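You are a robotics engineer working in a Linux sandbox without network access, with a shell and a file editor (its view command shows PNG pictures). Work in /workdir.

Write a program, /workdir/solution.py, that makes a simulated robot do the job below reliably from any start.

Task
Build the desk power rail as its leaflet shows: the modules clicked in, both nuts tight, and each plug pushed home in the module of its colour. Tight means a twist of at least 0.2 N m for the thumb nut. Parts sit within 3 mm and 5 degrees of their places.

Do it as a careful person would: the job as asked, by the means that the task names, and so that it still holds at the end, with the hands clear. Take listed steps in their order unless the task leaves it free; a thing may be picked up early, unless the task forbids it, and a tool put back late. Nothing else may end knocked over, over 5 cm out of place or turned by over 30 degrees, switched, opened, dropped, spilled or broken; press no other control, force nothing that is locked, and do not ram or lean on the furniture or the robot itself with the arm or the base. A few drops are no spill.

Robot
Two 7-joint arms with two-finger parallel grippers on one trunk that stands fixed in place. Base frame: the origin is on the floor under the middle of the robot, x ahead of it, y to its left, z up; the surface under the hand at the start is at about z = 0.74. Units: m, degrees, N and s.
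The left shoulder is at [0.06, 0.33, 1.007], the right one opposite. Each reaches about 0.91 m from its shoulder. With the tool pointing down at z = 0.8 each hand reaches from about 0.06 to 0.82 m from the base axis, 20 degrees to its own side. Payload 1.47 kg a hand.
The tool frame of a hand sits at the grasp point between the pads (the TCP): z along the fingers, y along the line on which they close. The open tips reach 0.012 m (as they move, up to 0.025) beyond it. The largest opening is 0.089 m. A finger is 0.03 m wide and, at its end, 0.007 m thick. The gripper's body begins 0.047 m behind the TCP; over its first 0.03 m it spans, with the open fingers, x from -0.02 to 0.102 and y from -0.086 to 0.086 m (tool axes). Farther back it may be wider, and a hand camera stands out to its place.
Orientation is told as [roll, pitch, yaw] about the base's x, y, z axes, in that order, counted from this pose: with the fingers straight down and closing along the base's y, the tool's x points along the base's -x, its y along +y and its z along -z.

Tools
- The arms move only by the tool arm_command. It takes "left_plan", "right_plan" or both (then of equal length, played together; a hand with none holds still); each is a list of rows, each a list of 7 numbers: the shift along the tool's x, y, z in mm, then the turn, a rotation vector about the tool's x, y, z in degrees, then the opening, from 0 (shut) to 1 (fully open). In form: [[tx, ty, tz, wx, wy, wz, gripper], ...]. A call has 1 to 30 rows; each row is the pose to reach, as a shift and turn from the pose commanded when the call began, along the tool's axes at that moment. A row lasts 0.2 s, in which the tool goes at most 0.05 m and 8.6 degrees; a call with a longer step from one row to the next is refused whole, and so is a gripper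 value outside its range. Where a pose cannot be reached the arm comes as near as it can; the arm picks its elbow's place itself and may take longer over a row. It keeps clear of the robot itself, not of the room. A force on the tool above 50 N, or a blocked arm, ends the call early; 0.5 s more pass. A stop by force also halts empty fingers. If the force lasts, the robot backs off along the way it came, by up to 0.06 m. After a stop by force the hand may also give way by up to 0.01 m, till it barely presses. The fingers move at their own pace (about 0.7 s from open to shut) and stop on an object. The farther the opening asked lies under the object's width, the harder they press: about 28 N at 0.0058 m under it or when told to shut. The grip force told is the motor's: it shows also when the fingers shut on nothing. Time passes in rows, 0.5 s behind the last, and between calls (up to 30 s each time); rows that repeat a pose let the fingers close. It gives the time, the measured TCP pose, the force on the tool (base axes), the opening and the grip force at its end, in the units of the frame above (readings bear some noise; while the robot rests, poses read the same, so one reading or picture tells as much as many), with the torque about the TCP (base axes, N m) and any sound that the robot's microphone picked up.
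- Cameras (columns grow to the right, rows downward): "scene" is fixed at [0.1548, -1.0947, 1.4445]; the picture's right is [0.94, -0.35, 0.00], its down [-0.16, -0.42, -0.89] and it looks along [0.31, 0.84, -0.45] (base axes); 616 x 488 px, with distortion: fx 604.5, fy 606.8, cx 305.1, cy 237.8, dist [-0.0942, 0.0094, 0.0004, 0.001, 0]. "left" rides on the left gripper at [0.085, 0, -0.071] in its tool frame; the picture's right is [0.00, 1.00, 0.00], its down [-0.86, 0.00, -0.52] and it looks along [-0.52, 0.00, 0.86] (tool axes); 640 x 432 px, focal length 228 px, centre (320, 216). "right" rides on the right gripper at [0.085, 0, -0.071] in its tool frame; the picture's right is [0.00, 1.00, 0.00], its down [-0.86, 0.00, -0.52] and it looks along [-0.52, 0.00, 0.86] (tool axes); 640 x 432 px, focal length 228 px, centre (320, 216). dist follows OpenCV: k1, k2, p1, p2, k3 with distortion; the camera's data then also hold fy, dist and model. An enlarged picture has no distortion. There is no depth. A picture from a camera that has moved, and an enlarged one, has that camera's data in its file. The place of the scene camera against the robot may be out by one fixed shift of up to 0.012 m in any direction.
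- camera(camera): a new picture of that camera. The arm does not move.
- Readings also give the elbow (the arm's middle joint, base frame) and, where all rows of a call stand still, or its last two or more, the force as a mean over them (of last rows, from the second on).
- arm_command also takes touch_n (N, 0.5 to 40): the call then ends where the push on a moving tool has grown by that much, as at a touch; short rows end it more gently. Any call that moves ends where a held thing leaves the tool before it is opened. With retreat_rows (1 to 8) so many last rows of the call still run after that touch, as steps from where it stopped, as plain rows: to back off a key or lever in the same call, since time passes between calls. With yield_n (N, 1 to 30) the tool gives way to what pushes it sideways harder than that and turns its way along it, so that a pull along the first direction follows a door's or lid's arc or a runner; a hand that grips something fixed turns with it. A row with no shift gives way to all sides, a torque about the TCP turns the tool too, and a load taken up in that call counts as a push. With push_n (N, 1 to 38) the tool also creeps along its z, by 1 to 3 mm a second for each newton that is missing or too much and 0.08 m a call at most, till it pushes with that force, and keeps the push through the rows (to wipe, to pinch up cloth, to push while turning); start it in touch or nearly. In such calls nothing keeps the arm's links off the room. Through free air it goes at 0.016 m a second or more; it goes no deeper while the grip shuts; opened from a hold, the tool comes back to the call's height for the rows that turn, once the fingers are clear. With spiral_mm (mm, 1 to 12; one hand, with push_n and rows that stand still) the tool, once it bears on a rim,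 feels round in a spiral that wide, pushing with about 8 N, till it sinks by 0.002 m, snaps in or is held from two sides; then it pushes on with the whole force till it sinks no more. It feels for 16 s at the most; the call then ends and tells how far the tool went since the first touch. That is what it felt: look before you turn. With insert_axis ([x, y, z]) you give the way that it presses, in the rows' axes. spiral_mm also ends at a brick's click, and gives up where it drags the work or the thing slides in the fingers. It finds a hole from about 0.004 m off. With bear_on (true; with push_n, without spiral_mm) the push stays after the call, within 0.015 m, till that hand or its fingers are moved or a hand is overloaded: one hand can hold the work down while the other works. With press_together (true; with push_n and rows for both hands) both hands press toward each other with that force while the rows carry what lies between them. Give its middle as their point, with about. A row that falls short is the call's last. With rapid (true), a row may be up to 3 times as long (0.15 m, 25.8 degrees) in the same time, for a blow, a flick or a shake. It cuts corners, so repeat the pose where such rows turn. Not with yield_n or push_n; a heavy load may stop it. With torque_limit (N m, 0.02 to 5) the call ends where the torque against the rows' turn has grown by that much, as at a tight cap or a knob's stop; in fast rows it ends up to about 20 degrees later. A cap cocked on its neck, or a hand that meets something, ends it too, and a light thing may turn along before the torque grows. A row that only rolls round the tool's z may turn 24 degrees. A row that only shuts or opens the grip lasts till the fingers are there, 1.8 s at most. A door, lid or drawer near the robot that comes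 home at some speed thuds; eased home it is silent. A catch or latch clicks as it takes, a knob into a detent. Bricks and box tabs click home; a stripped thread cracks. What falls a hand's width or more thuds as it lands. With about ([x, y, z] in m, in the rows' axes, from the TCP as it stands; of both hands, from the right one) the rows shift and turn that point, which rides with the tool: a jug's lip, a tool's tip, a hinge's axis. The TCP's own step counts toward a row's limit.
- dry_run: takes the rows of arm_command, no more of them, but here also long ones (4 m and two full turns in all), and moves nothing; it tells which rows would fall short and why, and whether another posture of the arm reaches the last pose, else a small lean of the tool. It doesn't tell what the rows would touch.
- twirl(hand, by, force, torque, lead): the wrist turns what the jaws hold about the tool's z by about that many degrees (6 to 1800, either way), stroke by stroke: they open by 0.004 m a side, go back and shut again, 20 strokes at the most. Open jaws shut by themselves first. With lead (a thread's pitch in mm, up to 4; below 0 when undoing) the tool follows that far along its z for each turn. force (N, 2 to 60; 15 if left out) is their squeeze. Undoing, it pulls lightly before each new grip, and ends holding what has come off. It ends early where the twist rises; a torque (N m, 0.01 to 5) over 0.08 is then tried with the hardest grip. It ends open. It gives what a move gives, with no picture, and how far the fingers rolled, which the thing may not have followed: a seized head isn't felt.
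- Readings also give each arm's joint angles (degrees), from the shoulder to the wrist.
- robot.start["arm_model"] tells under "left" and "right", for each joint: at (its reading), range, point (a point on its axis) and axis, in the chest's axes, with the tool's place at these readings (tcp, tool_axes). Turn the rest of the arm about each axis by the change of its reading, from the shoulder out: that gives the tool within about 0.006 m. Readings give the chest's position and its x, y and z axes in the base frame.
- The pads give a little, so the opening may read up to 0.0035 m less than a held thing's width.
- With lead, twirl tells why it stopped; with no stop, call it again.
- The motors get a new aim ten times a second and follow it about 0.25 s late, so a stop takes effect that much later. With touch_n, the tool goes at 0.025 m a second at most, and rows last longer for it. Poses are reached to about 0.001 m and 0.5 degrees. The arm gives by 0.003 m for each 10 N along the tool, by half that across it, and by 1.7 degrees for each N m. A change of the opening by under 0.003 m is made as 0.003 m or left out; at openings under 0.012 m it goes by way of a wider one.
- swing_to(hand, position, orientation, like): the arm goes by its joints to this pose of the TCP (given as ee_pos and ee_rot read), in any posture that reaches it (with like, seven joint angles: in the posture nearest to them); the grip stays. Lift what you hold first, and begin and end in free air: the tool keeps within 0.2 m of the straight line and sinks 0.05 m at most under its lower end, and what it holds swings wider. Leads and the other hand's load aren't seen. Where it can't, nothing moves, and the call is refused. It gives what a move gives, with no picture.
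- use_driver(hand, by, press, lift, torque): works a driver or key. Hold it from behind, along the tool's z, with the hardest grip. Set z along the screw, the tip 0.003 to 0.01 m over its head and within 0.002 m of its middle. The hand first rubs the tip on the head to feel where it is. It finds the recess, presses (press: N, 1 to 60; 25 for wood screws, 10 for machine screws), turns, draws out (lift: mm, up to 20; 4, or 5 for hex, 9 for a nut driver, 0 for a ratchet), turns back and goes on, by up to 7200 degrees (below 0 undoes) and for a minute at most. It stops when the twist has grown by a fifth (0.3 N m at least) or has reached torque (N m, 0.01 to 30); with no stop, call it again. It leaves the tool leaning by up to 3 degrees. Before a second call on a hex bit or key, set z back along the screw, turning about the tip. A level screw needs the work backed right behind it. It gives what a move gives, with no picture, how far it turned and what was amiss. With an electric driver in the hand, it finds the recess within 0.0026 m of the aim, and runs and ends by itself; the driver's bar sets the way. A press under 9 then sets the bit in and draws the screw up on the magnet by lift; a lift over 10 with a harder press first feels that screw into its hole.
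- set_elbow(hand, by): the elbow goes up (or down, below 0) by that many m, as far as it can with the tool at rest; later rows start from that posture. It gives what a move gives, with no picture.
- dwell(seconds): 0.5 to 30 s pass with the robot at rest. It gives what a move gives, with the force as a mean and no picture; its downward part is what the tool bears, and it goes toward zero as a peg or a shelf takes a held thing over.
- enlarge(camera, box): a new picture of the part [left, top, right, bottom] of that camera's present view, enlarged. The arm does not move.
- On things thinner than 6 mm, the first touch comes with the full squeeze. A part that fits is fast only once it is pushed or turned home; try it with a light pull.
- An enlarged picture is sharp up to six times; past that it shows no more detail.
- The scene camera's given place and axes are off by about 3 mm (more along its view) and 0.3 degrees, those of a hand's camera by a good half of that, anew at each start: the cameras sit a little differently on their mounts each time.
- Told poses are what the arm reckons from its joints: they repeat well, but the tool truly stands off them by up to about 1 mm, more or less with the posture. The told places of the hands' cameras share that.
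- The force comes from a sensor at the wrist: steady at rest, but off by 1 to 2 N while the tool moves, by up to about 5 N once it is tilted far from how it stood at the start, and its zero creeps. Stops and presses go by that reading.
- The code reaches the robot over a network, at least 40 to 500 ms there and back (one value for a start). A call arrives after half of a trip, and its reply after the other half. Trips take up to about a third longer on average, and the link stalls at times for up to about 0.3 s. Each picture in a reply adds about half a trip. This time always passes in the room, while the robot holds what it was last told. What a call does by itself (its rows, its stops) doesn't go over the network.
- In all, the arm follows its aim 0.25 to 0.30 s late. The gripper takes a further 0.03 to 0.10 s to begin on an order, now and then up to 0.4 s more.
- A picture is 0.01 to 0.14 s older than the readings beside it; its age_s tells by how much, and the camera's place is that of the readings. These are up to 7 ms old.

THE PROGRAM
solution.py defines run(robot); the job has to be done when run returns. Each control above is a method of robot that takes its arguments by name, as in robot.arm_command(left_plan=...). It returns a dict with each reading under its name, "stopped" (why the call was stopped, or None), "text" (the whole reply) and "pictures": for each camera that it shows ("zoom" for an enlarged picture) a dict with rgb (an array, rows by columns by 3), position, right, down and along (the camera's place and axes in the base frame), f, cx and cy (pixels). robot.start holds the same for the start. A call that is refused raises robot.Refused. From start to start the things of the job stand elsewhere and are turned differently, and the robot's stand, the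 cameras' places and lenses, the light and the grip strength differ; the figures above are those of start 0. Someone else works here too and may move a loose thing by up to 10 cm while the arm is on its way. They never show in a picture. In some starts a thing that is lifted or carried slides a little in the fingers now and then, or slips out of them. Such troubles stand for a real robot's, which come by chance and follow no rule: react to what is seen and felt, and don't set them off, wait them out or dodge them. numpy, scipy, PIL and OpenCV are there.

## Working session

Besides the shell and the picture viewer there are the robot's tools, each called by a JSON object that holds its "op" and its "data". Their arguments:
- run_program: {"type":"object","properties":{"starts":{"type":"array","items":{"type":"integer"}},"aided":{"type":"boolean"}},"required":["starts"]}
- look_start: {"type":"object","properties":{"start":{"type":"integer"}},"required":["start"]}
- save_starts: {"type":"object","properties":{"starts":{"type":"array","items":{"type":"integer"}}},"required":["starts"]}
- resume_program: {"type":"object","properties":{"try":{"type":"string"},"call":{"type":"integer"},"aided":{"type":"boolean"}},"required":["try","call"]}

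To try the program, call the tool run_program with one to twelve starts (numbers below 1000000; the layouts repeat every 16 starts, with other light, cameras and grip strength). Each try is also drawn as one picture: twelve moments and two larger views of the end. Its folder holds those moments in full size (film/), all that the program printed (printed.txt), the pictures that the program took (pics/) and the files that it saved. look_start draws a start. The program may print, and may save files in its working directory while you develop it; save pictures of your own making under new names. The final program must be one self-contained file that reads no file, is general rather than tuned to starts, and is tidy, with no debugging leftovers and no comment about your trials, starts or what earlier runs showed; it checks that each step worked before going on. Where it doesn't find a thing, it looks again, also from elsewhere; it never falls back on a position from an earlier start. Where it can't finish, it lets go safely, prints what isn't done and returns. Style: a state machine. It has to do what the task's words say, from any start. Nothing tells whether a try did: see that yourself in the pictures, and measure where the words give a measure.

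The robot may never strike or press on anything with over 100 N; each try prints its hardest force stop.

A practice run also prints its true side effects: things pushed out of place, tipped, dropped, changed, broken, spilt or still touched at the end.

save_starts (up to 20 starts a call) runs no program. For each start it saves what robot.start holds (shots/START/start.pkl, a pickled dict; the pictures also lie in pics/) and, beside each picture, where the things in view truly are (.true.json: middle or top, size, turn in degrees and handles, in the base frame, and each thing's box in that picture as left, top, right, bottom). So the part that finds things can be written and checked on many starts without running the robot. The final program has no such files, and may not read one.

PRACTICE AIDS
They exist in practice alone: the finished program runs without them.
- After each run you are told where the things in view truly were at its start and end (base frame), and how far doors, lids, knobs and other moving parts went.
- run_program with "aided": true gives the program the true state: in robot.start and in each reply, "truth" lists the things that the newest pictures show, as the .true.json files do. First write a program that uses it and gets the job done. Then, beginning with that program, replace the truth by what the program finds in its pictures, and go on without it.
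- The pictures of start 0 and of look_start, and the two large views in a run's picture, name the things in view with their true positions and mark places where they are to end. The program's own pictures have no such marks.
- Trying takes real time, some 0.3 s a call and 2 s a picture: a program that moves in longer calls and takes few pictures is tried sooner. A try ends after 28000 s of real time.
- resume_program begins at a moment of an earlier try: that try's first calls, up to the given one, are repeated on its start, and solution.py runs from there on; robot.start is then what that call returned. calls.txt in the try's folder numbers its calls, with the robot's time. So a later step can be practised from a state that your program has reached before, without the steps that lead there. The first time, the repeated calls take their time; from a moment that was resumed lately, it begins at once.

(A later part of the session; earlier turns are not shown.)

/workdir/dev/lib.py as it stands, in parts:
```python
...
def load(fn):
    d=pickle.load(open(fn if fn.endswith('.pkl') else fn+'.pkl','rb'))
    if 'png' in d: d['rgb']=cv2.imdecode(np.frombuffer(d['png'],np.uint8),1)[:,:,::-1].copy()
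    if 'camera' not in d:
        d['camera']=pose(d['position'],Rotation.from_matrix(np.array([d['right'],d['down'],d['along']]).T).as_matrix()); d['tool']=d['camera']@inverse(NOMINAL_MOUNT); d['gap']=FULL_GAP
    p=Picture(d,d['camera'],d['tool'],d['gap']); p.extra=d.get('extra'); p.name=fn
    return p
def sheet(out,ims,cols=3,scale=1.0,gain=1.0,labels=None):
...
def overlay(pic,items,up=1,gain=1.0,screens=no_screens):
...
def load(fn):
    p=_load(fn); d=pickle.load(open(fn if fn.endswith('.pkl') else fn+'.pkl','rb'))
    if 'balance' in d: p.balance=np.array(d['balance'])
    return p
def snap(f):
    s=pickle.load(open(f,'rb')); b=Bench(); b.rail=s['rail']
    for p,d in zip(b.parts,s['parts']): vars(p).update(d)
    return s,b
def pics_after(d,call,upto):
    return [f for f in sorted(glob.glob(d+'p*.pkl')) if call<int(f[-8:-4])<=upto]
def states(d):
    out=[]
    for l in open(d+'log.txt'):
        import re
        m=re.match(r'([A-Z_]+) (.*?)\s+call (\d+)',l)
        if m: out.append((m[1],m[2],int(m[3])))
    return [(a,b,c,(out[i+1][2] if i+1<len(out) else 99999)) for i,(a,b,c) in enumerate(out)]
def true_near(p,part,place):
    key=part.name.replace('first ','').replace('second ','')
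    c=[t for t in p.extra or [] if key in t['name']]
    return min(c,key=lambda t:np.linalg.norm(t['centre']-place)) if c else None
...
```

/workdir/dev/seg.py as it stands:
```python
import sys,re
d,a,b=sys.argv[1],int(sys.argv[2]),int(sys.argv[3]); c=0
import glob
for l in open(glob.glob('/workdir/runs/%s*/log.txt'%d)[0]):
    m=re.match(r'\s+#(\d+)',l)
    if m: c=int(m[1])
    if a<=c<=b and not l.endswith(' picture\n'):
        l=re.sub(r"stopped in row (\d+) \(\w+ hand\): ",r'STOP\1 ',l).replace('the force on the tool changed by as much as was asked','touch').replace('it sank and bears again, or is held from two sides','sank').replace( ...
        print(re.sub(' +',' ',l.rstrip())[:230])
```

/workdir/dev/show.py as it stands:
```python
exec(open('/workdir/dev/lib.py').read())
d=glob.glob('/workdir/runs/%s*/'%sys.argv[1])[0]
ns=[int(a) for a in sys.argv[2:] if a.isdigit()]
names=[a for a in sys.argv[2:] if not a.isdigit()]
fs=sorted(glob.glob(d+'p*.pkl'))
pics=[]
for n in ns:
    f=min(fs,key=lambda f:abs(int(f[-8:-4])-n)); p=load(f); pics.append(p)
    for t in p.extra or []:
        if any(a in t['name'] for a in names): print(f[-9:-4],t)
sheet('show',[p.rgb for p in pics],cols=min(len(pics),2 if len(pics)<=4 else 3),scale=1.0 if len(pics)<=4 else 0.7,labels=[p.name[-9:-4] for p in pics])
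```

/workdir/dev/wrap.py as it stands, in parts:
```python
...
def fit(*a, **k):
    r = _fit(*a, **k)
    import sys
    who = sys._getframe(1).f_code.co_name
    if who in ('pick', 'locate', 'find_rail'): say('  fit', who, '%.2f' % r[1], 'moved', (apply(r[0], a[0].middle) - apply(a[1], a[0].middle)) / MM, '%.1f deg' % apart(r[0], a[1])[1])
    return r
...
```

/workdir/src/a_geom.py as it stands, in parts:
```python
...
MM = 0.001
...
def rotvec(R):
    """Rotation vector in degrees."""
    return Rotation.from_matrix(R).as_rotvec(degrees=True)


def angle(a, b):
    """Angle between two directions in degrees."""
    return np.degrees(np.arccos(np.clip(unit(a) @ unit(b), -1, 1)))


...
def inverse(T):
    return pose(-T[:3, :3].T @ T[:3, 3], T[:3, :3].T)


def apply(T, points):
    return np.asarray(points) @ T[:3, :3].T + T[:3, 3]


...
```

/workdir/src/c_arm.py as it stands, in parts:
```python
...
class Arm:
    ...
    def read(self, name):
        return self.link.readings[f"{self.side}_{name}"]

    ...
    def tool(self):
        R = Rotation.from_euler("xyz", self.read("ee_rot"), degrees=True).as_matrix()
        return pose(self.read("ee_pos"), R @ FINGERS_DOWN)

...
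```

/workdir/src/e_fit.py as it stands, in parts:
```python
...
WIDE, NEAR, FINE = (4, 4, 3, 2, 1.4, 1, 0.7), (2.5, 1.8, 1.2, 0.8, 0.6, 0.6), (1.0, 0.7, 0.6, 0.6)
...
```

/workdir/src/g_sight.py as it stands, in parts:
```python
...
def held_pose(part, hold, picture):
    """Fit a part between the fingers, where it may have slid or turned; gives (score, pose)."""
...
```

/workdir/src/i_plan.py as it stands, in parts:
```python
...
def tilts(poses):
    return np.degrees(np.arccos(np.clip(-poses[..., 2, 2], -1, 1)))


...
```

```bash
cd /workdir; export OMP_NUM_THREADS=1 OPENBLAS_NUM_THREADS=1; python3 dev/seg.py 014_start43 770 812; python3 dev/show.py 014_start43 790 792 806 808 "usb stick"
```

```text
 #770 t1849 l arm5 {P: 15} [530.9 63.4 829.2] [0.1,0.1,-89.9] F [-5.8,3.9,15.0] gap 36.0 J [32,23,-3,110,1,46,119]
 height_over_seat 5.2
 #771 t1851 l arm5 {P: 22} [530.8 63.6 824.8] [0.3,-0.2,-89.9] F [-4.6,3.5,19.6] gap 36.0 J [32,24,-3,111,2,45,118] ['heard: snap']
 #772 t1852 l arm5 {P: 2} [530.9 63.5 824.8] [0.2,-0.1,-90.0] F [-1.5,0.5,2.7] gap 36.0 J [32,24,-3,111,2,46,118]
 #773 t1854 l arm1 [531. 63.5 823.5] [0.1,-0.1,-90.0] F [0.0,-0.1,0.6] gap 44.1 J [32,24,-3,111,2,46,118]
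 #774 t1856 l arm6 [531.4 63.4 869.8] [0.2,-0.1,-89.9] F [0.3,0.1,0.4] gap 44.1 J [32,19,-3,109,1,52,119]
 #775 t1857 l arm1 [530. 64.2 867.3] [0.1,-0.1,-90.0] F [0.0,-0.2,0.4] gap 44.1 J [32,19,-3,109,1,52,119]
VERIFY red charger call 775 t1857 real 3903
 #776 t1861 l arm16 [465.2 143.5 908.7] [-0.3,14.9,-180.0] F [-0.3,-0.7,0.7] gap 44.1 J [27,-8,0,140,-12,35,36]
 #777 t1862 l arm1 [465.3 143.3 908.5] [-0.3,14.9,-179.9] F [0.0,-0.9,0.6] gap 88.4 J [27,-8,0,140,-12,35,36]
 #779 t1865 l arm9 [466. -17.2 908. ] [-0.4,14.9,-180.0] F [-0.1,-0.6,0.5] gap 88.4 J [35,9,9,119,-18,42,56]
 sight_rail 0.58 off [-0.2 0.5 0.7] r[0. 0.1 0.3]
 offset_from_seat [-0.1 1.4 -0.2] r[ 0.5 -0.4 -0.1]
CHOOSE red charger call 780 t1865 real 3912
LOCATE usb stick call 780 t1865 real 3912
 #781 t1870 l arm13 [646.1 224.9 894.3] [0.0,15.1,-180.0] F [0.0,-0.6,0.5] gap 88.4 J [11,19,0,110,-5,36,14]
 #783 t1873 l arm9 [645.9 385.4 895.2] [0.0,15.1,-179.9] F [-0.1,-0.6,0.5] gap 88.4 J [-4,17,-2,112,3,36,-8]
 located [709.8 304.7 785.3] tilt 0 head -90 True
PLAN usb stick call 784 t1873 real 3919
 move usb stick left final w18 lean 0>0 goal [529.3 6.2 789.8] r[ -0. -0. -90.]
PICK usb stick call 784 t1873 real 3922
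 #785 t1880 l arm16 [709.9 304.1 854.3] [-0.2,-0.1,90.1] F [-0.1,-0.1,0.0] gap 31.9 J [-7,42,14,76,-10,63,-82]
 fit pick 0.69 moved [0.3 0.3 0. ] 0.1 deg
 #787 t1882 l arm4 [710.1 304.8 834.3] [0.0,-0.2,90.0] F [-0.3,-0.2,0.8] gap 31.9 J [-7,44,13,76,-11,61,-82]
 #788 t1884 l arm6 {T: 5} [710.7 304.9 809.9] [-0.1,-0.2,90.0] F [-0.2,-0.4,0.6] gap 31.9 J [-7,46,13,77,-11,58,-82]
 #789 t1885 l arm1 [710.2 304.5 809.5] [0.1,0.0,89.9] F [0.1,0.1,0.8] gap 18.0 J [-7,46,13,77,-11,58,-82]
 #790 t1887 l arm5 [709.9 304.4 832.2] [0.0,0.0,89.9] F [0.2,-0.4,0.3] gap 18.0 J [-7,44,14,77,-11,60,-82]
ALIGN usb stick call 790 t1887 real 3936
 #791 t1894 l arm30 [528.7 6.6 859.9] [0.1,0.0,89.9] F [0.1,-0.5,0.5] gap 18.0 J [16,27,22,101,-12,54,-48]
 held_pose 0.67 shift(tool) [ 0.4 -0. 3.2] r[-0. -9.7 -0. ]
 sight_rail 0.74 off [0.8 0.2 0.8] r[0. 0. 0.2]
 #793 t1896 l arm4 [529.7 7.8 852. ] [0.2,9.5,90.0] F [0.2,-0.2,0.4] gap 18.0 J [9,25,26,108,-4,44,-56]
 held_pose 0.74 shift(tool) [-0.2 -0. -0.2] r[-0. 0.4 -0. ]
 sight_rail 0.71 off [0.5 0.2 0.7] r[ 0. -0. 0.2]
 #795 t1900 l arm2 [529.4 7. 848.2] [0.2,9.4,90.0] F [0.2,-0.1,0.5] gap 18.0 J [9,26,26,108,-4,44,-56]
INSERT usb stick call 795 t1900 real 3966
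 height_over_seat 21.6
 #796 t1901 l arm5 {T: 5} [529.9 6.6 833. ] [0.2,9.4,89.9] F [0.2,0.1,0.8] gap 18.0 J [9,27,25,108,-5,42,-55] ['STOP5 touch']
 height_over_seat 6.4
 #797 t1903 l arm5 {P: 8} [529.8 6.5 832.9] [0.1,9.5,89.9] F [-1.1,1.3,7.2] gap 18.0 J [9,27,25,109,-5,42,-55]
 #798 t1905 l arm5 {P: 15} [530. 6.2 832.8] [0.1,9.5,89.9] F [-4.4,3.6,15.2] gap 18.0 J [9,27,25,108,-5,42,-55]
 height_over_seat 6.2
 #799 t1907 l arm5 {P: 22} [530.1 6.2 832.6] [-0.1,9.7,89.7] F [-7.2,4.5,23.0] gap 18.0 J [9,27,25,109,-5,41,-56]
 height_over_seat 6.0
 #800 t1909 l arm5 {P: 28} [530.1 6.2 832.3] [-0.4,10.0,89.7] F [-6.2,3.6,27.4] gap 18.0 J [9,27,25,109,-5,40,-56]
 height_over_seat 5.7
 #801 t1910 l arm5 {P: 33} [530.4 7.2 820.6] [-0.7,10.2,89.7] F [-2.1,1.5,24.1] gap 18.0 J [9,28,25,110,-5,38,-56]
 height_over_seat -6.0
 #802 t1912 l arm5 {P: 2} [530.3 7.3 820.9] [0.1,9.4,89.9] F [-0.1,0.4,2.7] gap 18.0 J [10,29,25,109,-5,40,-55]
 #803 t1913 l arm1 [530.4 7.2 820. ] [0.2,9.4,89.9] F [0.2,-0.2,0.5] gap 25.5 J [10,29,25,109,-5,40,-55]
 #804 t1915 l arm6 [530.2 6.9 865.5] [0.1,9.5,89.9] F [-0.1,-0.3,0.2] gap 25.5 J [8,24,26,107,-3,46,-56]
VERIFY usb stick call 804 t1915 real 4014
 #805 t1920 l arm17 [465.2 86. 907.7] [-0.1,15.1,-179.9] F [0.0,-0.5,0.6] gap 25.5 J [18,-3,16,134,-13,36,43]
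 #806 t1921 l arm1 [465.5 85.8 907.9] [-0.2,15.1,180.0] F [-0.1,-0.7,0.5] gap 88.4 J [18,-3,16,134,-13,36,43]
 #808 t1924 l arm9 [465.1 -74.4 907.3] [-0.2,15.0,180.0] F [-0.2,-0.3,0.5] gap 88.4 J [29,18,21,109,-24,47,64]
 sight_rail 0.55 off [0.5 0.2 1.1] r[-0. -0. 0.3]
 offset_from_seat None
SURVEY usb stick call 809 t1924 real 4022
 #810 t1930 l arm17 [ 590.2 69.2 1006.3] [0.1,15.1,-89.8] F [-0.3,-0.4,0.6] gap 88.4 J [29,31,4,68,-15,90,124]
 #812 t1933 l arm9 [ 589.7 209.9 1006.9] [0.1,15.1,-89.8] F [0.0,-0.6,0.5] gap 88.4 J [19,17,0,89,-14,79,112]
```

View /workdir/view/show.png

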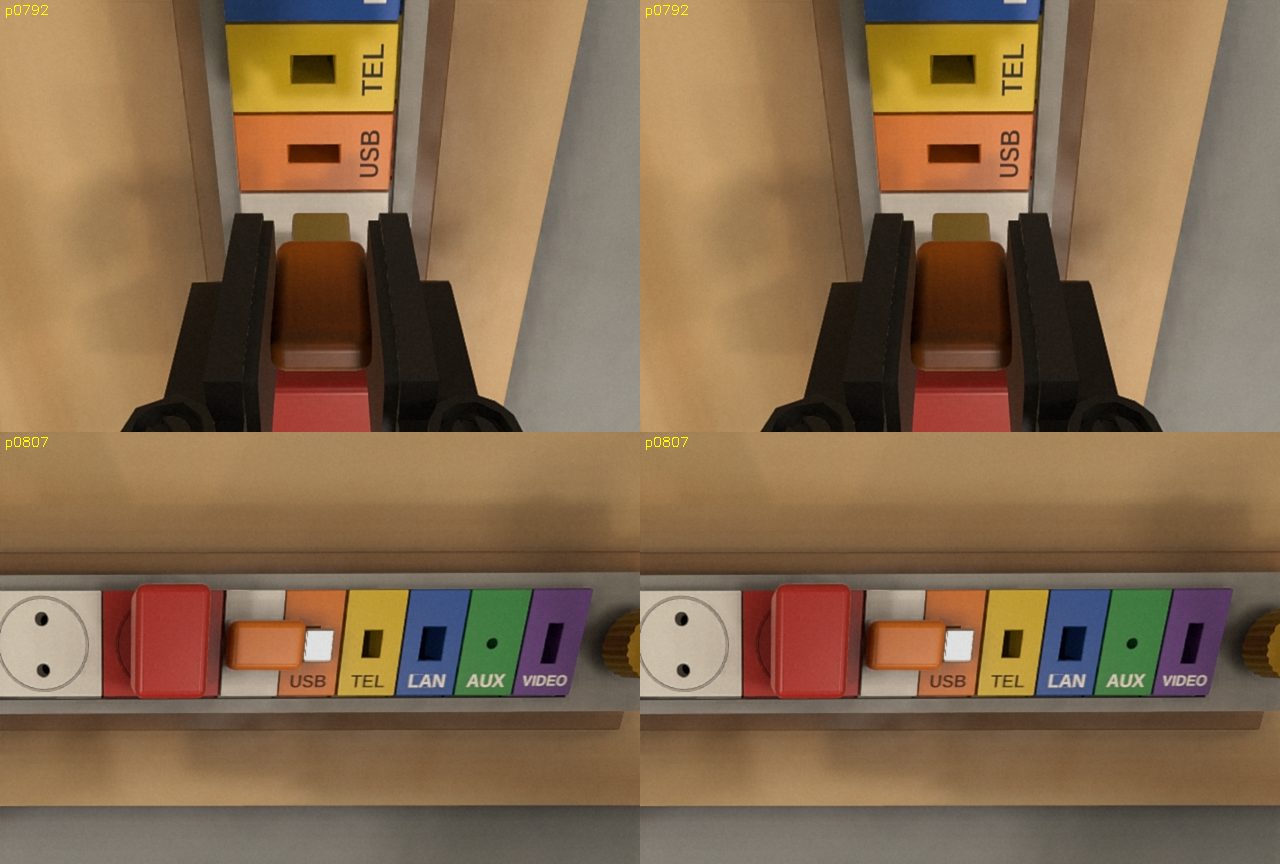

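```bash
cd /workdir; export OMP_NUM_THREADS=1 OPENBLAS_NUM_THREADS=1; python3 dev/seg.py 014_start47 755 790; ls runs/014_start43/s07[89]*; cat dev/t22.py | head -50; cat src/d_shape.py
```

```text
 #755 t2079 r arm17 [ 359.5 -420. 999.9] [-0.2,0.5,-179.9] F [0.0,-0.5,0.8] gap 88.3 J [16,-37,-27,141,-16,74,-1]
 #756 t2083 l arm14 [645.1 275.4 902.8] [0.0,15.1,-179.8] F [0.3,0.0,0.0] gap 21.1 J [-10,17,17,112,-11,37,13]
 #757 t2085 l arm1 [645. 275.6 902.5] [0.0,15.1,-179.8] F [0.1,-0.2,-0.1] gap 88.3 J [-10,17,17,112,-11,37,13]
 #759 t2089 l arm9 [645.1 115.3 902.3] [-0.1,15.0,-179.8] F [0.3,0.0,0.3] gap 88.3 J [6,24,17,101,-19,43,34]
 located [709.7 194.8 792.9] tilt 0 head -90 True
PLAN video stick call 760 t2089 real 4133
 move video stick left final w26 lean 0>0 goal [529.5 -85.2 790.7] r[ -0. -0. -89.9]
PICK video stick call 760 t2089 real 4136
 #761 t2097 l arm16 [709.3 197.4 859.8] [-0.1,0.0,89.8] F [0.4,-0.3,0.1] gap 39.6 J [-8,49,32,69,-26,69,-66]
 fit pick 0.70 moved [ 0. -0.3 -0.1] 0.3 deg
 #763 t2100 l arm4 [709.8 198.4 839. ] [0.1,-0.4,90.2] F [0.4,-0.4,0.6] gap 39.6 J [-8,50,32,70,-26,67,-65]
 #764 t2103 l arm6 {T: 5} [709.8 198.2 813.9] [0.1,-0.4,90.2] F [0.3,0.0,0.3] gap 39.6 J [-8,52,31,71,-27,64,-65]
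 #765 t2105 l arm1 [709.7 198. 814.4] [0.0,-0.4,90.2] F [0.2,-0.1,0.2] gap 26.0 J [-8,52,31,71,-27,64,-65]
 #766 t2107 l arm5 [709.7 197.8 835.9] [0.0,-0.4,90.2] F [0.1,0.0,-0.7] gap 26.0 J [-8,50,31,70,-26,66,-65]
ALIGN video stick call 766 t2107 real 4151
 #767 t2114 l arm30 [528.7 -81.3 864.4] [0.0,0.0,90.3] F [0.3,-0.2,-0.2] gap 26.0 J [14,41,37,84,-26,64,-34]
 held_pose 0.72 shift(tool) [-1.7 0.1 2.2] r[ 0. -0.2 0. ]
 sight_rail 0.51 off [ 0.1 0.2 -0.7] r[-0. -0. 0.2]
 #769 t2118 l arm3 [529.2 -82.3 854.3] [-0.1,0.4,90.2] F [-0.2,-0.5,0.1] gap 26.0 J [14,42,36,85,-26,62,-33]
 held_pose 0.79 shift(tool) [-0.1 0. -0. ] r[-0. 0.1 0. ]
 sight_rail 0.54 off [ 0.2 0.1 -0.1] r[-0. 0. 0.1]
 #771 t2121 l arm2 [529.2 -83. 850.4] [-0.1,0.0,90.2] F [0.5,0.3,0.2] gap 26.0 J [15,42,36,84,-27,62,-33]
INSERT video stick call 771 t2121 real 4175
 height_over_seat 21.2
 #772 t2123 l arm5 {T: 5} [530.1 -83.4 836.4] [0.0,0.0,90.2] F [0.5,0.2,1.2] gap 26.0 J [15,44,36,84,-27,61,-33] ['STOP5 touch']
 height_over_seat 7.2
 #773 t2125 l arm5 {P: 8} [530.2 -83.8 836.4] [-0.1,0.1,90.2] F [-1.2,1.5,7.8] gap 26.0 J [15,44,36,84,-27,61,-33]
 #774 t2127 l arm5 {P: 15} [530.1 -84.1 836.2] [0.0,0.2,90.1] F [-3.6,4.6,15.6] gap 26.0 J [15,44,36,84,-27,61,-33]
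 height_over_seat 7.0
 #775 t2130 l arm5 {P: 22} [530.1 -84.2 836.1] [-0.2,0.4,90.1] F [-3.9,5.5,21.8] gap 26.0 J [15,44,36,85,-27,60,-33]
 height_over_seat 6.9
 #776 t2132 l arm5 {P: 28} [530.2 -84.3 835.9] [-0.4,0.5,90.1] F [-4.3,6.9,28.2] gap 26.0 J [15,43,36,85,-27,60,-33]
 height_over_seat 6.7
 #777 t2134 l arm5 {P: 33} [530.1 -84.5 835.5] [-0.7,0.9,90.1] F [-4.1,5.0,31.8] gap 26.0 J [15,43,36,86,-27,59,-33]
 height_over_seat 6.3
 #778 t2136 l arm5 {P: 38} [530.1 -86.1 831.1] [-0.9,1.4,90.0] F [-3.2,2.5,34.0] gap 26.0 J [15,43,36,86,-28,58,-33]
 height_over_seat 1.9
 #779 t2138 l arm5 {P: 38} [530. -86.6 826.8] [-1.1,1.5,90.1] F [-1.5,1.2,34.3] gap 26.0 J [15,44,35,87,-28,57,-32]
 height_over_seat -2.4
 #780 t2140 l arm5 {P: 2} [530.4 -87.2 826.7] [-0.2,0.1,90.2] F [1.7,0.9,3.1] gap 26.0 J [16,44,35,84,-28,60,-33]
 #781 t2142 l arm1 [530.2 -87. 825.6] [-0.1,0.1,90.2] F [0.2,-0.4,-0.1] gap 34.0 J [16,45,35,84,-28,60,-33]
 #782 t2144 l arm6 [530. -86.7 870.8] [-0.1,0.1,90.2] F [-0.1,0.0,0.5] gap 34.0 J [16,41,36,82,-25,65,-34]
VERIFY video stick call 782 t2144 real 4233
 #783 t2149 l arm19 [360.7 420.9 999.6] [0.2,-0.1,-179.9] F [0.4,-0.3,0.0] gap 34.0 J [-28,-32,9,141,5,72,-22]
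 #784 t2153 r arm13 [ 465.2 -164.4 916.6] [-0.2,15.3,-179.8] F [-0.1,-0.7,0.7] gap 88.3 J [28,-11,-4,142,-12,35,33]
 #786 t2157 r arm9 [465. -4.8 916.6] [-0.2,15.3,-179.8] F [0.0,-0.5,0.8] gap 88.3 J [35,5,7,123,-16,41,53]
 sight_rail 0.43 off [ 0.5 -0.2 0.5] r[-0. 0. -0.]
 offset_from_seat None
SURVEY video stick call 787 t2157 real 4244
 #788 t2164 r arm17 [ 521.6 15.6 1010.8] [-0.2,15.1,90.1] F [0.1,-0.6,0.3] gap 88.3 J [45,30,-4,68,-9,91,131]
 #790 t2167 r arm8 [ 589.5 -82.6 1011. ] [-0.2,15.0,90.1] F [0.0,-0.8,0.6] gap 88.3 J [36,29,-7,71,-10,88,120]
runs/014_start43/s0780_CHOOSE.pkl
runs/014_start43/s0780_LOCATE.pkl
runs/014_start43/s0784_PICK.pkl
runs/014_start43/s0784_PLAN.pkl
runs/014_start43/s0790_ALIGN.pkl
runs/014_start43/s0795_INSERT.pkl
exec(open('/workdir/dev/lib.py').read())
np.set_printoptions(precision=1)
import collections
E=collections.defaultdict(list)
for d in sorted(glob.glob('/workdir/runs/%s*/'%sys.argv[1])):
    for st,name,c0,c1 in states(d):
        if st!='ALIGN' or (len(sys.argv)>2 and not any(a in name for a in sys.argv[2:])): continue
        s,b=snap(d+'s%04d_ALIGN.pkl'%c0); part=b.parts[s['move'][0]]; hold=s['move'][2]; goal=s['move'][5]
        fs=pics_after(d,c0,c1)
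        if len(fs)<2: continue
        row=[]
        for k,f in enumerate(fs):
            p=load(f); T0=p.tool@inverse(hold); sc,T=held_pose(part,hold,p); hold=inverse(T)@p.tool
            sr,rail=b.sight_rail(goal[:3,3],[p],[(part.shape,T)],0.01 if part.kind=='fascia' else 2.0)
            m=apply(T,part.shape.middle); t=true_near(p,part,m); tr=true_rail(p,b)
            if t is None or tr is None: continue
            R=p.tool[:3,:3]; e=(m-t['centre'])@R/MM; er=(apply(rail,part.seat[:3,3])-apply(tr,part.seat[:3,3]))@R/MM
            row.append(np.concatenate([e,er,e-er]))
        if row:
            r=np.mean(row,0); E[(part.kind if part.kind!='plug' else part.name)].append(r); E[d[-8:-1]+' arm%d'%s['move'][1]].append(r)
            if np.abs(r[6:8]).max()>1.2: print(d[-8:-1],c0,name,'part',r[:3],'rail',r[3:6],'rel',r[6:])
for k,v in sorted(E.items()): v=np.array(v); print('%-16s'%k,len(v),'median',np.median(v,0),'sd',v.std(0)[6:])


# ------------------------------------------------------------------ shapes

def box(x, y, z):
    """Limits in mm; a single number is a width about the middle."""
    return np.array([(-v / 2, v / 2) if np.isscalar(v) else v for v in (x, y, z)], float).T * MM


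def stroke(a, b, spacing):
    """Points along a segment, with their tangents."""
    a, b = np.asarray(a, float), np.asarray(b, float)
    n = max(2, round(np.linalg.norm(b - a) / spacing))
    return np.hstack([a + np.outer((np.arange(n) + 0.5) / n, b - a), np.tile(unit(b - a), (n, 1))])


def ring(x, y, z, diameter, n=16):
    """Points of a level circle (mm), with their tangents."""
    t = (np.arange(n) + 0.5) * 2 * np.pi / n
    out = np.column_stack([np.cos(t), np.sin(t), 0 * t])
    return np.hstack([(np.array([x, y, z]) + out * diameter / 2) * MM, np.cross(Z, out)])


def frame(x, y, z, spacing=2 * MM):
    """Points of a level rectangle (mm), with their tangents."""
    (x0, y0, _), (x1, y1, _) = box(x, y, 0)
    corners = [(x0, y0, z * MM), (x1, y0, z * MM), (x1, y1, z * MM), (x0, y1, z * MM)]
    return np.vstack([stroke(corners[i - 1], corners[i], spacing) for i in range(4)])


def box_edges(limits, spacing):
    parts = []
    for axis in range(3):
        others = [i for i in range(3) if i != axis]
        for sides in itertools.product((0, 1), repeat=2):
            ends = limits.copy()
            ends[:, others] = limits[sides, others]
            parts.append(stroke(*ends, spacing))
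    return np.vstack(parts)


def lengthwise(half, y, z, spacing=4 * MM):
    """The two lines along x at plus and minus y (mm)."""
    return np.vstack([stroke(np.array([-half, s * y, z]) * MM, np.array([half, s * y, z]) * MM, spacing) for s in (-1, 1)])


def crosswise(places, half, z, spacing=2.5 * MM):
    """Lines along y at these x (mm)."""
    return np.vstack([stroke(np.array([x, -half, z]) * MM, np.array([x, half, z]) * MM, spacing) for x in places])


def corners(limits):
    return np.array(list(itertools.product(*np.transpose(limits))))


class Shape:
    """Boxes and upright cylinders, with the edges by which they are recognised.

    `marks` are further edges on level faces; a `bare` shape has no others on its boxes. With `rounding`
    the first box has round edges, of which only the silhouette shows.
    """

    def __init__(self, boxes=(), drums=(), marks=(), bare=False, rounding=0.0, spacing=2.5 * MM):
        self.boxes = np.reshape(boxes, (-1, 2, 3))
        self.drums = np.reshape(drums, (-1, 2, 3))
        self.solids = np.concatenate([self.boxes, self.drums])
        self.bounds = np.array([self.solids[:, 0].min(axis=0), self.solids[:, 1].max(axis=0)])
        self.middle = self.bounds.mean(axis=0)
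        self.radius = np.linalg.norm(self.bounds[1] - self.middle)
        self.rounding, self.spacing, self.sketches = rounding, spacing, {}
        rims = [ring(*d.mean(axis=0)[:2] / MM, z / MM, (d[1, 0] - d[0, 0]) / MM, 24) for d in self.drums for z in d[:, 2]]
        self.hull = np.vstack([corners(b) for b in self.boxes] + [r[:, :3] for r in rims])
        self.marks, lines = np.vstack([np.zeros((0, 6)), *marks]), [np.zeros((0, 6))]
        if rounding:
            self.core = box_edges(self.boxes[0] + [[rounding], [-rounding]], spacing / 2)
            self.solids[0] += [[0.3 * rounding], [-0.3 * rounding]]
        if not bare:
            lines += [box_edges(b, spacing) for b in self.boxes[bool(rounding):]] + rims
        self.lines = np.vstack(lines)

    def hides(self, eye, points, grow=-0.05 * MM):
        """Which points a solid hides from the eye (all in the shape's frame)."""
        way = (eye - points)[:, None] + 1e-12
        low, high = self.solids[:, 0] - grow, self.solids[:, 1] + grow
        a, b = (low - points[:, None]) / way, (high - points[:, None]) / way
        enter, leave = np.minimum(a, b).max(axis=2), np.maximum(a, b).min(axis=2)
        for i in range(len(self.boxes), len(self.solids)):
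            off, flat = points[:, :2] - self.solids[i].mean(axis=0)[:2], way[:, 0, :2]
            nearest = -(off * flat).sum(axis=1) / (flat ** 2).sum(axis=1)
            room = ((high[i, 0] - low[i, 0]) / 2) ** 2 - ((off + nearest[:, None] * flat) ** 2).sum(axis=1)
            half = np.sqrt(np.maximum(room, 0) / (flat ** 2).sum(axis=1))
            enter[:, i], leave[:, i] = np.maximum(enter[:, i], nearest - half), np.minimum(leave[:, i], nearest + half)
        return (np.maximum(enter, 0) < np.minimum(leave, 1)).any(axis=1)

    def edges(self, eye):
        """The edge points that are seen from the eye, with their tangents."""
        lines = [self.lines, self.marks[np.abs(unit(eye - self.marks[:, :3])[:, 2]) > 0.2]]
        for low, high in self.drums:
            middle, r = (low + high) / 2, (high[0] - low[0]) / 2
            toward = (eye - middle) * [1, 1, 0] + [1e-9, 0, 0]
            cos = r / max(np.linalg.norm(toward), r)
            for side in (-1, 1):
                at = middle + r * (cos * unit(toward) + side * np.sqrt(1 - cos ** 2) * np.cross(Z, unit(toward)))
                lines.append(stroke([*at[:2], low[2]], [*at[:2], high[2]], self.spacing))
        lines = np.vstack(lines)
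        lines = lines[~self.hides(eye, lines[:, :3])]
        if self.rounding:
            points, tangents = self.core[:, :3], self.core[:, 3:]
            outward = np.sign(points - self.boxes[0].mean(axis=0)) * (1 - np.abs(tangents))
            normals = unit(np.cross(tangents, eye - points) + 1e-12)
            normals *= np.sign((normals * outward).sum(axis=1, keepdims=True))
            silhouette = np.hstack([points + normals * self.rounding, tangents])
            lines = np.vstack([lines, silhouette[(normals * outward > -1e-6).all(axis=1)]])
        return lines

    def sketch(self, eye):
        """A thinned set of the edges, kept for each rough direction of view."""
        key = tuple(np.round(6 * unit(eye - self.middle)))
        if key not in self.sketches:
            self.sketches[key] = self.edges(self.middle + (0.22 + 2 * self.radius) * unit(key))[::2]
        return self.sketches[key]

    def lowest(self, T):
        return apply(T, self.hull)[:, 2].min()

    def resting(self, R, place, level):
        """The pose with this rotation whose middle is over the place and foot at the level."""
        return pose([*(place[:2] - (R @ self.middle)[:2]), level - (self.hull @ R[2]).min()], R)


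class Assembly:
    """(Shape, pose) pairs that are fixed to one another, fitted as one by their edges round a point."""

    def __init__(self, members, middle, reach):
        self.members, self.middle, self.reach = members, middle, reach

    def edges(self, eye):
        found = []
        for k, (shape, T) in enumerate(self.members):
            lines = shape.edges(apply(inverse(T), eye))
            lines = np.hstack([apply(T, lines[:, :3]), lines[:, 3:] @ T[:3, :3].T])
            lines = lines[np.linalg.norm(lines[:, :3] - self.middle, axis=1) < self.reach]
            for other, S in self.members[:k] + self.members[k + 1:]:
                back = inverse(S)
                lines = lines[~other.hides(apply(back, eye), apply(back, lines[:, :3]), -0.3 * MM)]
            found.append(lines)
        return np.vstack(found)
```

```bash
cd /workdir; export OMP_NUM_THREADS=1 OPENBLAS_NUM_THREADS=1; cat > dev/t33.py <<'E'
exec(open('/workdir/dev/lib.py').read())
np.set_printoptions(precision=1)
# first in-hand measurement of plugs against the touch height
ims=[];lab=[]
for d in sorted(glob.glob('/workdir/runs/%s*/'%sys.argv[1])):
    for st,name,c0,c1 in states(d):
        if st!='ALIGN' or not any(a in name for a in sys.argv[2:]): continue
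        s,b=snap(d+'s%04d_ALIGN.pkl'%c0); part=b.parts[s['move'][0]]; hold=s['move'][2]
        fs=pics_after(d,c0,c1)
        if not fs: continue
        p=load(fs[0]); T0=p.tool@inverse(hold); sc,T=held_pose(part,hold,p)
        fing=lambda _:[(p.fingers,p.tool,-0.3*MM)]
        T1,s1=fit(part.shape,T0,[p],NEAR,(0.3,0.4,3,0.5,1,0.5),fing,p.tool[:3,:3])
        R=p.tool[:3,:3]; m=part.shape.middle
        dl=lambda T:(np.round((apply(T,m)-apply(T0,m))@R/MM,1),np.round(rotvec(R.T@T[:3,:3]@T0[:3,:3].T@R)[1],1))
        t=true_near(p,part,apply(T,m))
        print(d[-12:-1],c0,name,'arm',s['move'][1],'w%.0f'%(s['move'][3]/MM),'tilt %.0f'%tilts(p.tool),'now %.2f'%sc,*dl(T),'| tight %.2f'%s1,*dl(T1),'| truth',(t['centre']-apply(T0,m))@R/MM if t else None, t and t['tilt'])
        if d[-3:-1] in('43','47'): ims+=[overlay(p,[(part.shape,T)],screens=fing),overlay(p,[(part.shape,T1)],screens=fing)]; lab+=[d[-8:]+' now',' tight']
sheet('show',ims,cols=2,labels=lab)
E
python3 dev/t33.py '01[1-4]' stick tester
```

```text
012_start32 1256 usb stick arm 0 w9 tilt 0 now 0.76 [ 0. -0.  0.] -0.0 | tight 0.66 [ 0. -0.  0.] 0.0 | truth None None
012_start32 1285 network tester arm 0 w14 tilt 0 now 0.90 [ 0.3 -0.   0.3] 0.1 | tight 0.78 [ 0.  -0.   0.6] 0.1 | truth None None
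012_start32 1347 video stick arm 0 w26 tilt 0 now 0.83 [ 0.1 -0.   0.7] -0.7 | tight 0.72 [-0.  -0.   0.9] -0.3 | truth None None
012_start33 828 usb stick arm 0 w18 tilt 0 now 0.89 [ 0.2 -0.   0.3] 0.0 | tight 0.77 [ 0.  -0.   0.5] 0.1 | truth None None
012_start33 864 network tester arm 0 w14 tilt 5 now 0.92 [ 0.1 -0.   0.1] 0.0 | tight 0.80 [ 0.  -0.   0.1] 0.0 | truth None None
012_start33 920 video stick arm 0 w26 tilt 15 now 0.70 [-0.4 -0.  -0.1] -0.7 | tight 0.52 [-0.  -0.  -0.6] -0.3 | truth None None
012_start34 817 usb stick arm 0 w18 tilt 0 now 0.89 [-0.1 -0.1 -0.3] 0.4 | tight 0.76 [ 0.  -0.1 -0.4] 0.2 | truth None None
012_start34 893 network tester arm 1 w16 tilt 0 now 0.84 [-0.9  0.   2.6] 3.6 | tight 0.70 [ 0.  -0.   1.3] 0.1 | truth None None
012_start34 924 video stick arm 0 w26 tilt 0 now 0.92 [-0.4 -0.  -0.2] -0.2 | tight 0.75 [-0.1 -0.  -0.5] -0.2 | truth None None
012_start37 1674 usb stick arm 0 w18 tilt 0 now 0.76 [-1.4 -0.1  1.2] 1.5 | tight 0.65 [-0.  -0.  -0.3] -0.0 | truth None None
012_start37 1702 network tester arm 0 w14 tilt 0 now 0.83 [ 0.  -0.   0.2] -0.1 | tight 0.73 [-0.  -0.   0.2] -0.0 | truth None None
012_start37 1731 video stick arm 0 w26 tilt 0 now 0.67 [ 0.  -0.   3.1] -0.7 | tight 0.65 [ 0. -0.  3.] -0.3 | truth None None
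014_start35 735 usb stick arm 0 w18 tilt 0 now 0.81 [ 0.1  0.  -0. ] 2.8 | tight 0.62 [ 0.   0.  -0.3] 0.1 | truth None None
014_start35 766 network tester arm 0 w13 tilt 0 now 0.88 [-0.1  0.  -0.2] 0.2 | tight 0.76 [-0.   0.  -0.4] 0.1 | truth None None
014_start35 799 video stick arm 0 w26 tilt 0 now 0.79 [-0.5  0.  -0. ] -0.4 | tight 0.62 [-0.1  0.  -0.4] -0.2 | truth None None
014_start36 723 usb stick arm 0 w18 tilt 0 now 0.82 [-1.5  0.   0.4] 2.2 | tight 0.70 [-0.   0.  -1.2] 0.0 | truth None None
014_start36 753 network tester arm 0 w15 tilt 0 now 0.87 [-0.2  0.  -0. ] 0.0 | tight 0.76 [ 0.   0.  -0.7] 0.2 | truth None None
014_start36 785 video stick arm 0 w26 tilt 5 now 0.85 [-0.2  0.   0.2] -0.5 | tight 0.71 [-0.1  0.   0.1] -0.3 | truth None None
014_start38 706 usb stick arm 0 w18 tilt 0 now 0.87 [0.1 0.  0.2] 0.1 | tight 0.76 [0.  0.  0.3] 0.1 | truth None None
014_start38 743 network tester arm 0 w15 tilt 5 now 0.87 [-0.4  0.1 -0.4] 0.3 | tight 0.76 [-0.   0.1 -0.9] 0.1 | truth None None
014_start38 777 video stick arm 0 w26 tilt 15 now 0.79 [-0.2  0.   0.2] -0.4 | tight 0.66 [-0.  0.  0.] -0.3 | truth None None
014_start41 726 usb stick arm 0 w18 tilt 0 now 0.91 [ 0.  -0.  -0.2] 0.3 | tight 0.78 [ 0.  -0.  -0.2] 0.2 | truth None None
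014_start41 756 network tester arm 0 w13 tilt 0 now 0.86 [ 0.1 -0.  -0.2] 0.2 | tight 0.76 [ 0.  -0.  -0.2] 0.1 | truth None None
014_start41 785 video stick arm 0 w26 tilt 5 now 0.83 [-0.2 -0.  -0.4] -0.5 | tight 0.73 [-0.  -0.  -0.6] -0.3 | truth None None
014_start43 790 usb stick arm 0 w18 tilt 0 now 0.67 [-3.7 -0.   2.9] -9.7 | tight 0.55 [-0.  -0.  -1.8] -0.2 | truth None None
014_start45 743 usb stick arm 0 w18 tilt 0 now 0.88 [-1.9  0.1 -0. ] 2.1 | tight 0.72 [-0.  -0.  -1.9] 0.1 | truth None None
014_start45 774 network tester arm 0 w13 tilt 0 now 0.90 [-0.2  0.  -0.5] 0.3 | tight 0.81 [ 0.   0.  -0.8] 0.1 | truth None None
014_start45 808 video stick arm 0 w26 tilt 5 now 0.90 [-0.4  0.   0. ] -0.6 | tight 0.72 [-0.   0.  -0.1] -0.1 | truth None None
014_start47 709 usb stick arm 0 w9 tilt 0 now 0.70 [-2.1 -0.1  2.5] 3.4 | tight 0.60 [0.  0.  0.2] 0.0 | truth None None
014_start47 736 network tester arm 0 w13 tilt 0 now 0.80 [-0.1  0.   0.3] -0.2 | tight 0.68 [-0.   0.   0.4] -0.0 | truth None None
014_start47 766 video stick arm 0 w26 tilt 0 now 0.72 [-1.8  0.1  2.2] -0.2 | tight 0.43 [-0.  -0.1  0.9] 0.0 | truth None None
```

View /workdir/view/show.png

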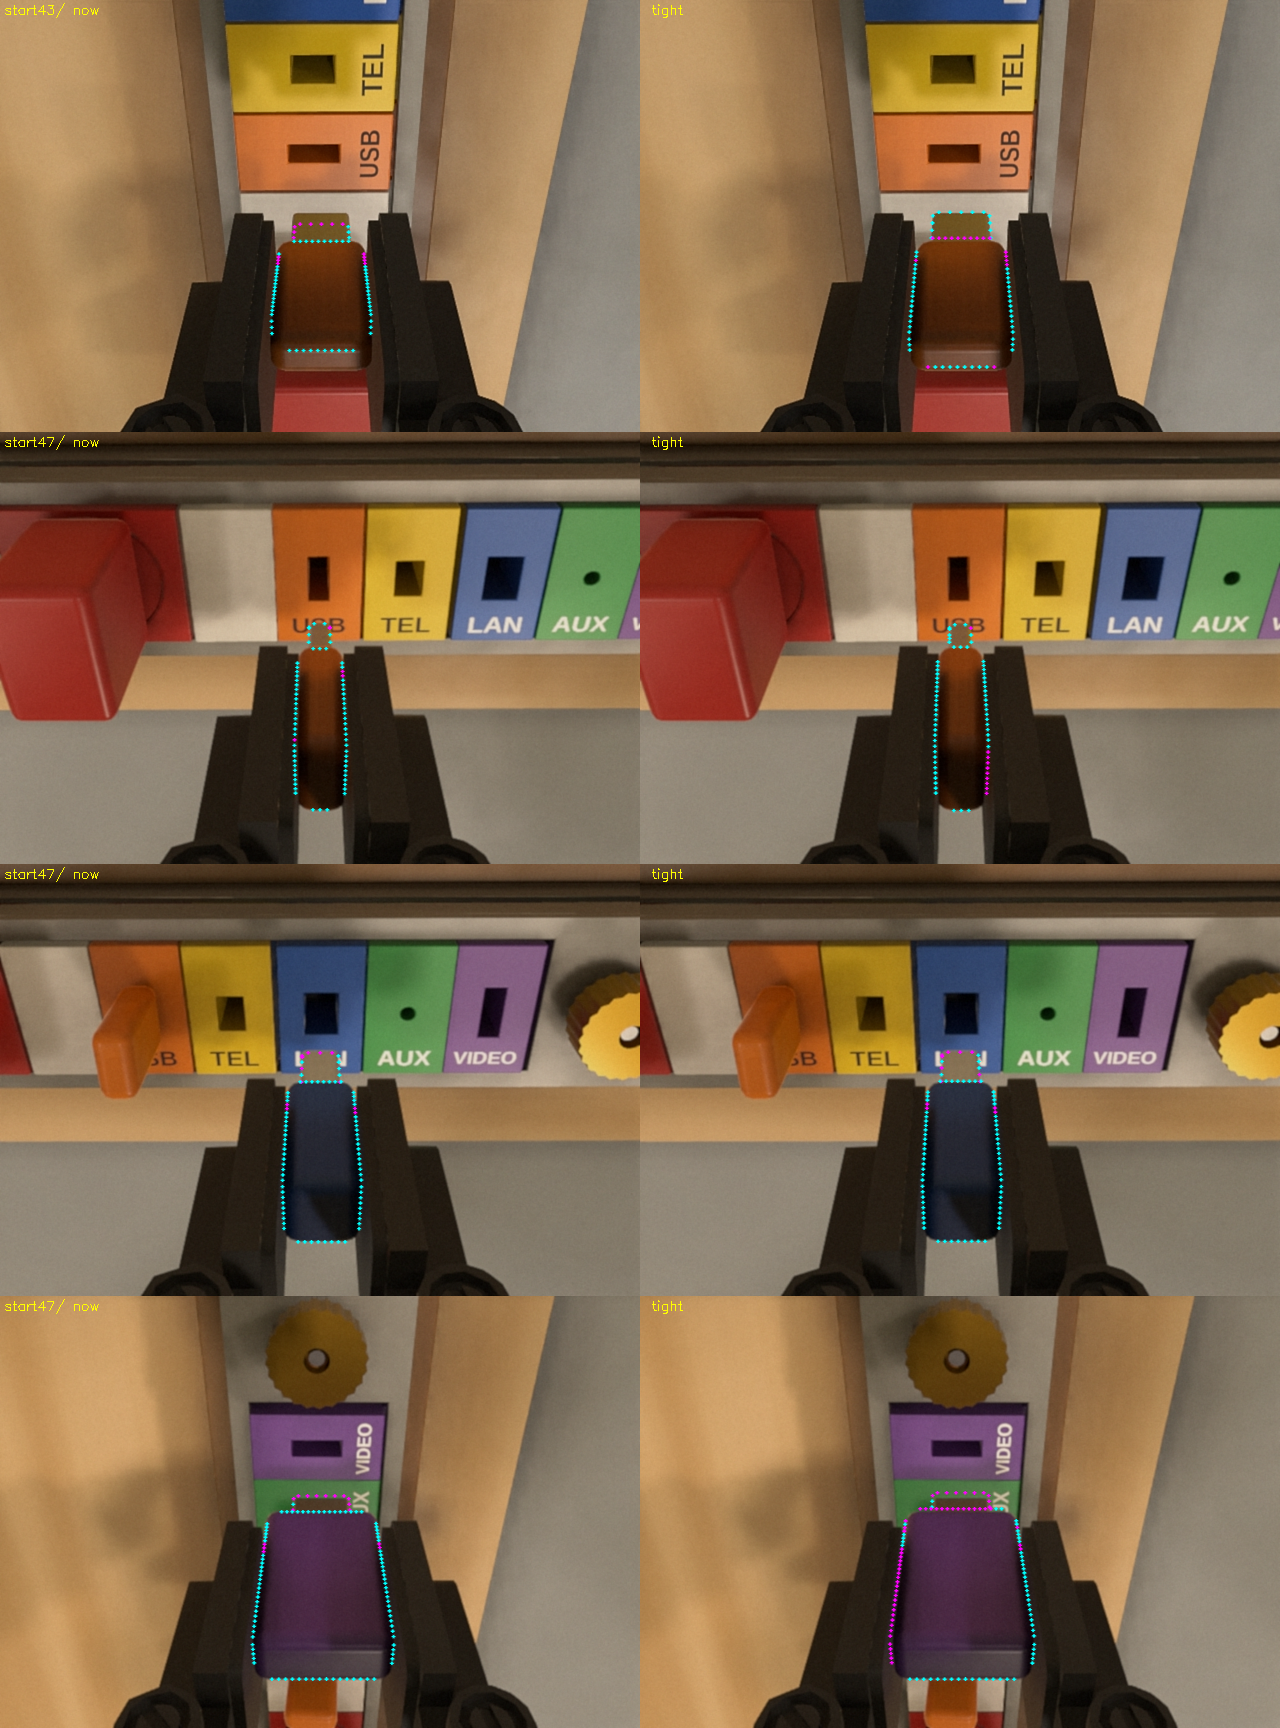

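```bash
cd /workdir; export OMP_NUM_THREADS=1 OPENBLAS_NUM_THREADS=1; cat > dev/t34.py <<'E'
exec(open('/workdir/dev/lib.py').read())
np.set_printoptions(precision=1)
# true displacement in the fingers against the hold believed after the pick
E=[]
for d in sorted(glob.glob('/workdir/runs/%s*/'%sys.argv[1])):
    S=states(d)
    for k,(st,name,c0,c1) in enumerate(S):
        if st not in('ALIGN','SET_DOWN') or S[k-1][0]!='PICK': continue
        s,b=snap(d+'s%04d_%s.pkl'%(c0,st)); part=b.parts[s['move'][0]]; hold=s['move'][2]
        fs=pics_after(d,c0,c1)
        if not fs: continue
        p=load(fs[0]); T0=p.tool@inverse(hold); R=p.tool[:3,:3]; m=part.shape.middle
        t=true_near(p,part,apply(T0,m))
        if t is None or abs(p.gap-s['move'][3])>4*MM: continue
        e=(t['centre']-apply(T0,m))@R/MM
        if np.abs(e).max()>40: continue
        E.append((d,c0,st,part.name,part.kind,e,t['tilt'],angle(T0[:3,2],Z),float(tilts(p.tool)),fs[0]))
pickle.dump(E,open('/tmp/slips.pkl','wb'))
import collections
for kind in ('module','block','nut','fascia','plug'):
    v=np.array([e[5] for e in E if e[4]==kind and e[2]=='ALIGN']); med=np.median(v,0)
    print(kind,len(v),'median',med,'mad',1.48*np.median(np.abs(v-med),0))
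    for e in E:
        if e[4]==kind and e[2]=='ALIGN' and (np.abs(e[5]-med).max()>1.6 or e[6]>3): print('  ',e[0][-12:-1],e[1],e[3],e[5]-med,'tilt true',e[6],'tool %.0f'%e[8])
E
python3 dev/t34.py '01[1-4]'
```

```text
module 169 median [ 0.3 -0.  -0.5] mad [0.7 0.5 0.6]
   012_start32 359 blank module [-1.3  0.5  1.6] tilt true 4 tool 0
   012_start33 86 first white socket module [0.5 0.3 5.7] tilt true 2 tool 0
   012_start33 148 red socket module [-0.8  0.5  3.4] tilt true 3 tool 5
   012_start33 250 blank module [ 6.  -1.   9.9] tilt true 8 tool 0
   012_start37 295 red socket module [-0.2 -0.2  3.2] tilt true 1 tool 0
   012_start37 450 blank module [ 1.6  0.8 -0.5] tilt true 0 tool 0
   012_start37 877 video module [ 2.1 -0.   0.4] tilt true 0 tool 0
   012_start37 962 video module [3.  0.2 1.3] tilt true 7 tool 0
   012_start37 1046 video module [2.3 0.3 1.9] tilt true 4 tool 0
   012_start37 1198 video module [ 1.  -0.6  1.6] tilt true 6 tool 0
   012_start37 1231 video module [ 4.6 -0.6  6.1] tilt true 9 tool 0
   013_start33 104 second white socket module [ 0.4 -0.   5.5] tilt true 3 tool 0
   014_start38 406 audio module [-1.7 -0.3  0.4] tilt true 1 tool 0
   014_start38 463 video module [-2.  -0.3 -0.1] tilt true 0 tool 0
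   014_start39 78 first white socket module [-1.1 -0.3  4.2] tilt true 2 tool 0
   014_start39 105 second white socket module [-1.5 -0.1  5.2] tilt true 2 tool 0
   014_start39 133 red socket module [ 0.  -0.1  6.1] tilt true 3 tool 0
   014_start41 206 blank module [-1.7  0.4 -1.1] tilt true 0 tool 0
   014_start42 508 audio module [-0.1  0.3  3.1] tilt true 3 tool 0
   014_start45 48 switch module [ 2.5 -1.   4.5] tilt true 4 tool 0
   014_start45 342 phone module [ 0.6 -1.2  2.4] tilt true 4 tool 0
   014_start45 441 audio module [1.5 0.3 0.5] tilt true 4 tool 0
   014_start46 128 first white socket module [-0.1  0.2  6.4] tilt true 3 tool 0
   014_start46 232 red socket module [0.2 0.4 2.7] tilt true 1 tool 0
   014_start46 492 audio module [ 1.7  0.4 -0.7] tilt true 0 tool 0
block 34 median [ 0.2  0.1 -0.5] mad [1.6 0.4 1. ]
   012_start32 1040 first end block [-2.  -0.3  2.6] tilt true 3 tool 0
   012_start33 586 first end block [-1.1  0.1  4.6] tilt true 2 tool 0
   012_start34 570 first end block [-1.2 -0.9  3.6] tilt true 1 tool 0
   012_start37 1329 second end block [-1.9 -0.3 -0. ] tilt true 0 tool 10
   012_start37 1354 second end block [-2.3  0.1  5.4] tilt true 3 tool 0
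   012_start37 1380 second end block [-3.1  0.4  4.6] tilt true 3 tool 0
   012_start37 1444 second end block [ 1.9 -0.5  2.5] tilt true 2 tool 0
   012_start37 1470 second end block [ 0.  -0.5  2.3] tilt true 2 tool 0
   014_start35 541 second end block [ 1.1 -0.2  3. ] tilt true 0 tool 0
   014_start41 514 second end block [ 1.2  0.3 -1.8] tilt true 1 tool 0
nut 22 median [ 0.6  0.2 -0.7] mad [0.9 0.5 0.6]
   014_start45 627 first thumb nut [-2.1 -0.7 -0.9] tilt true 0 tool 5
   014_start47 563 first thumb nut [-0.9  0.5  2. ] tilt true 0 tool 0
fascia 12 median [ 0.1  0.1 -1. ] mad [0.8 0.5 0.8]
   014_start41 549 fascia [ 2.3 -0.2  2.6] tilt true 1 tool 0
plug 11 median [ 0.7 -0.  -0.7] mad [0.9 0.2 0.8]
```

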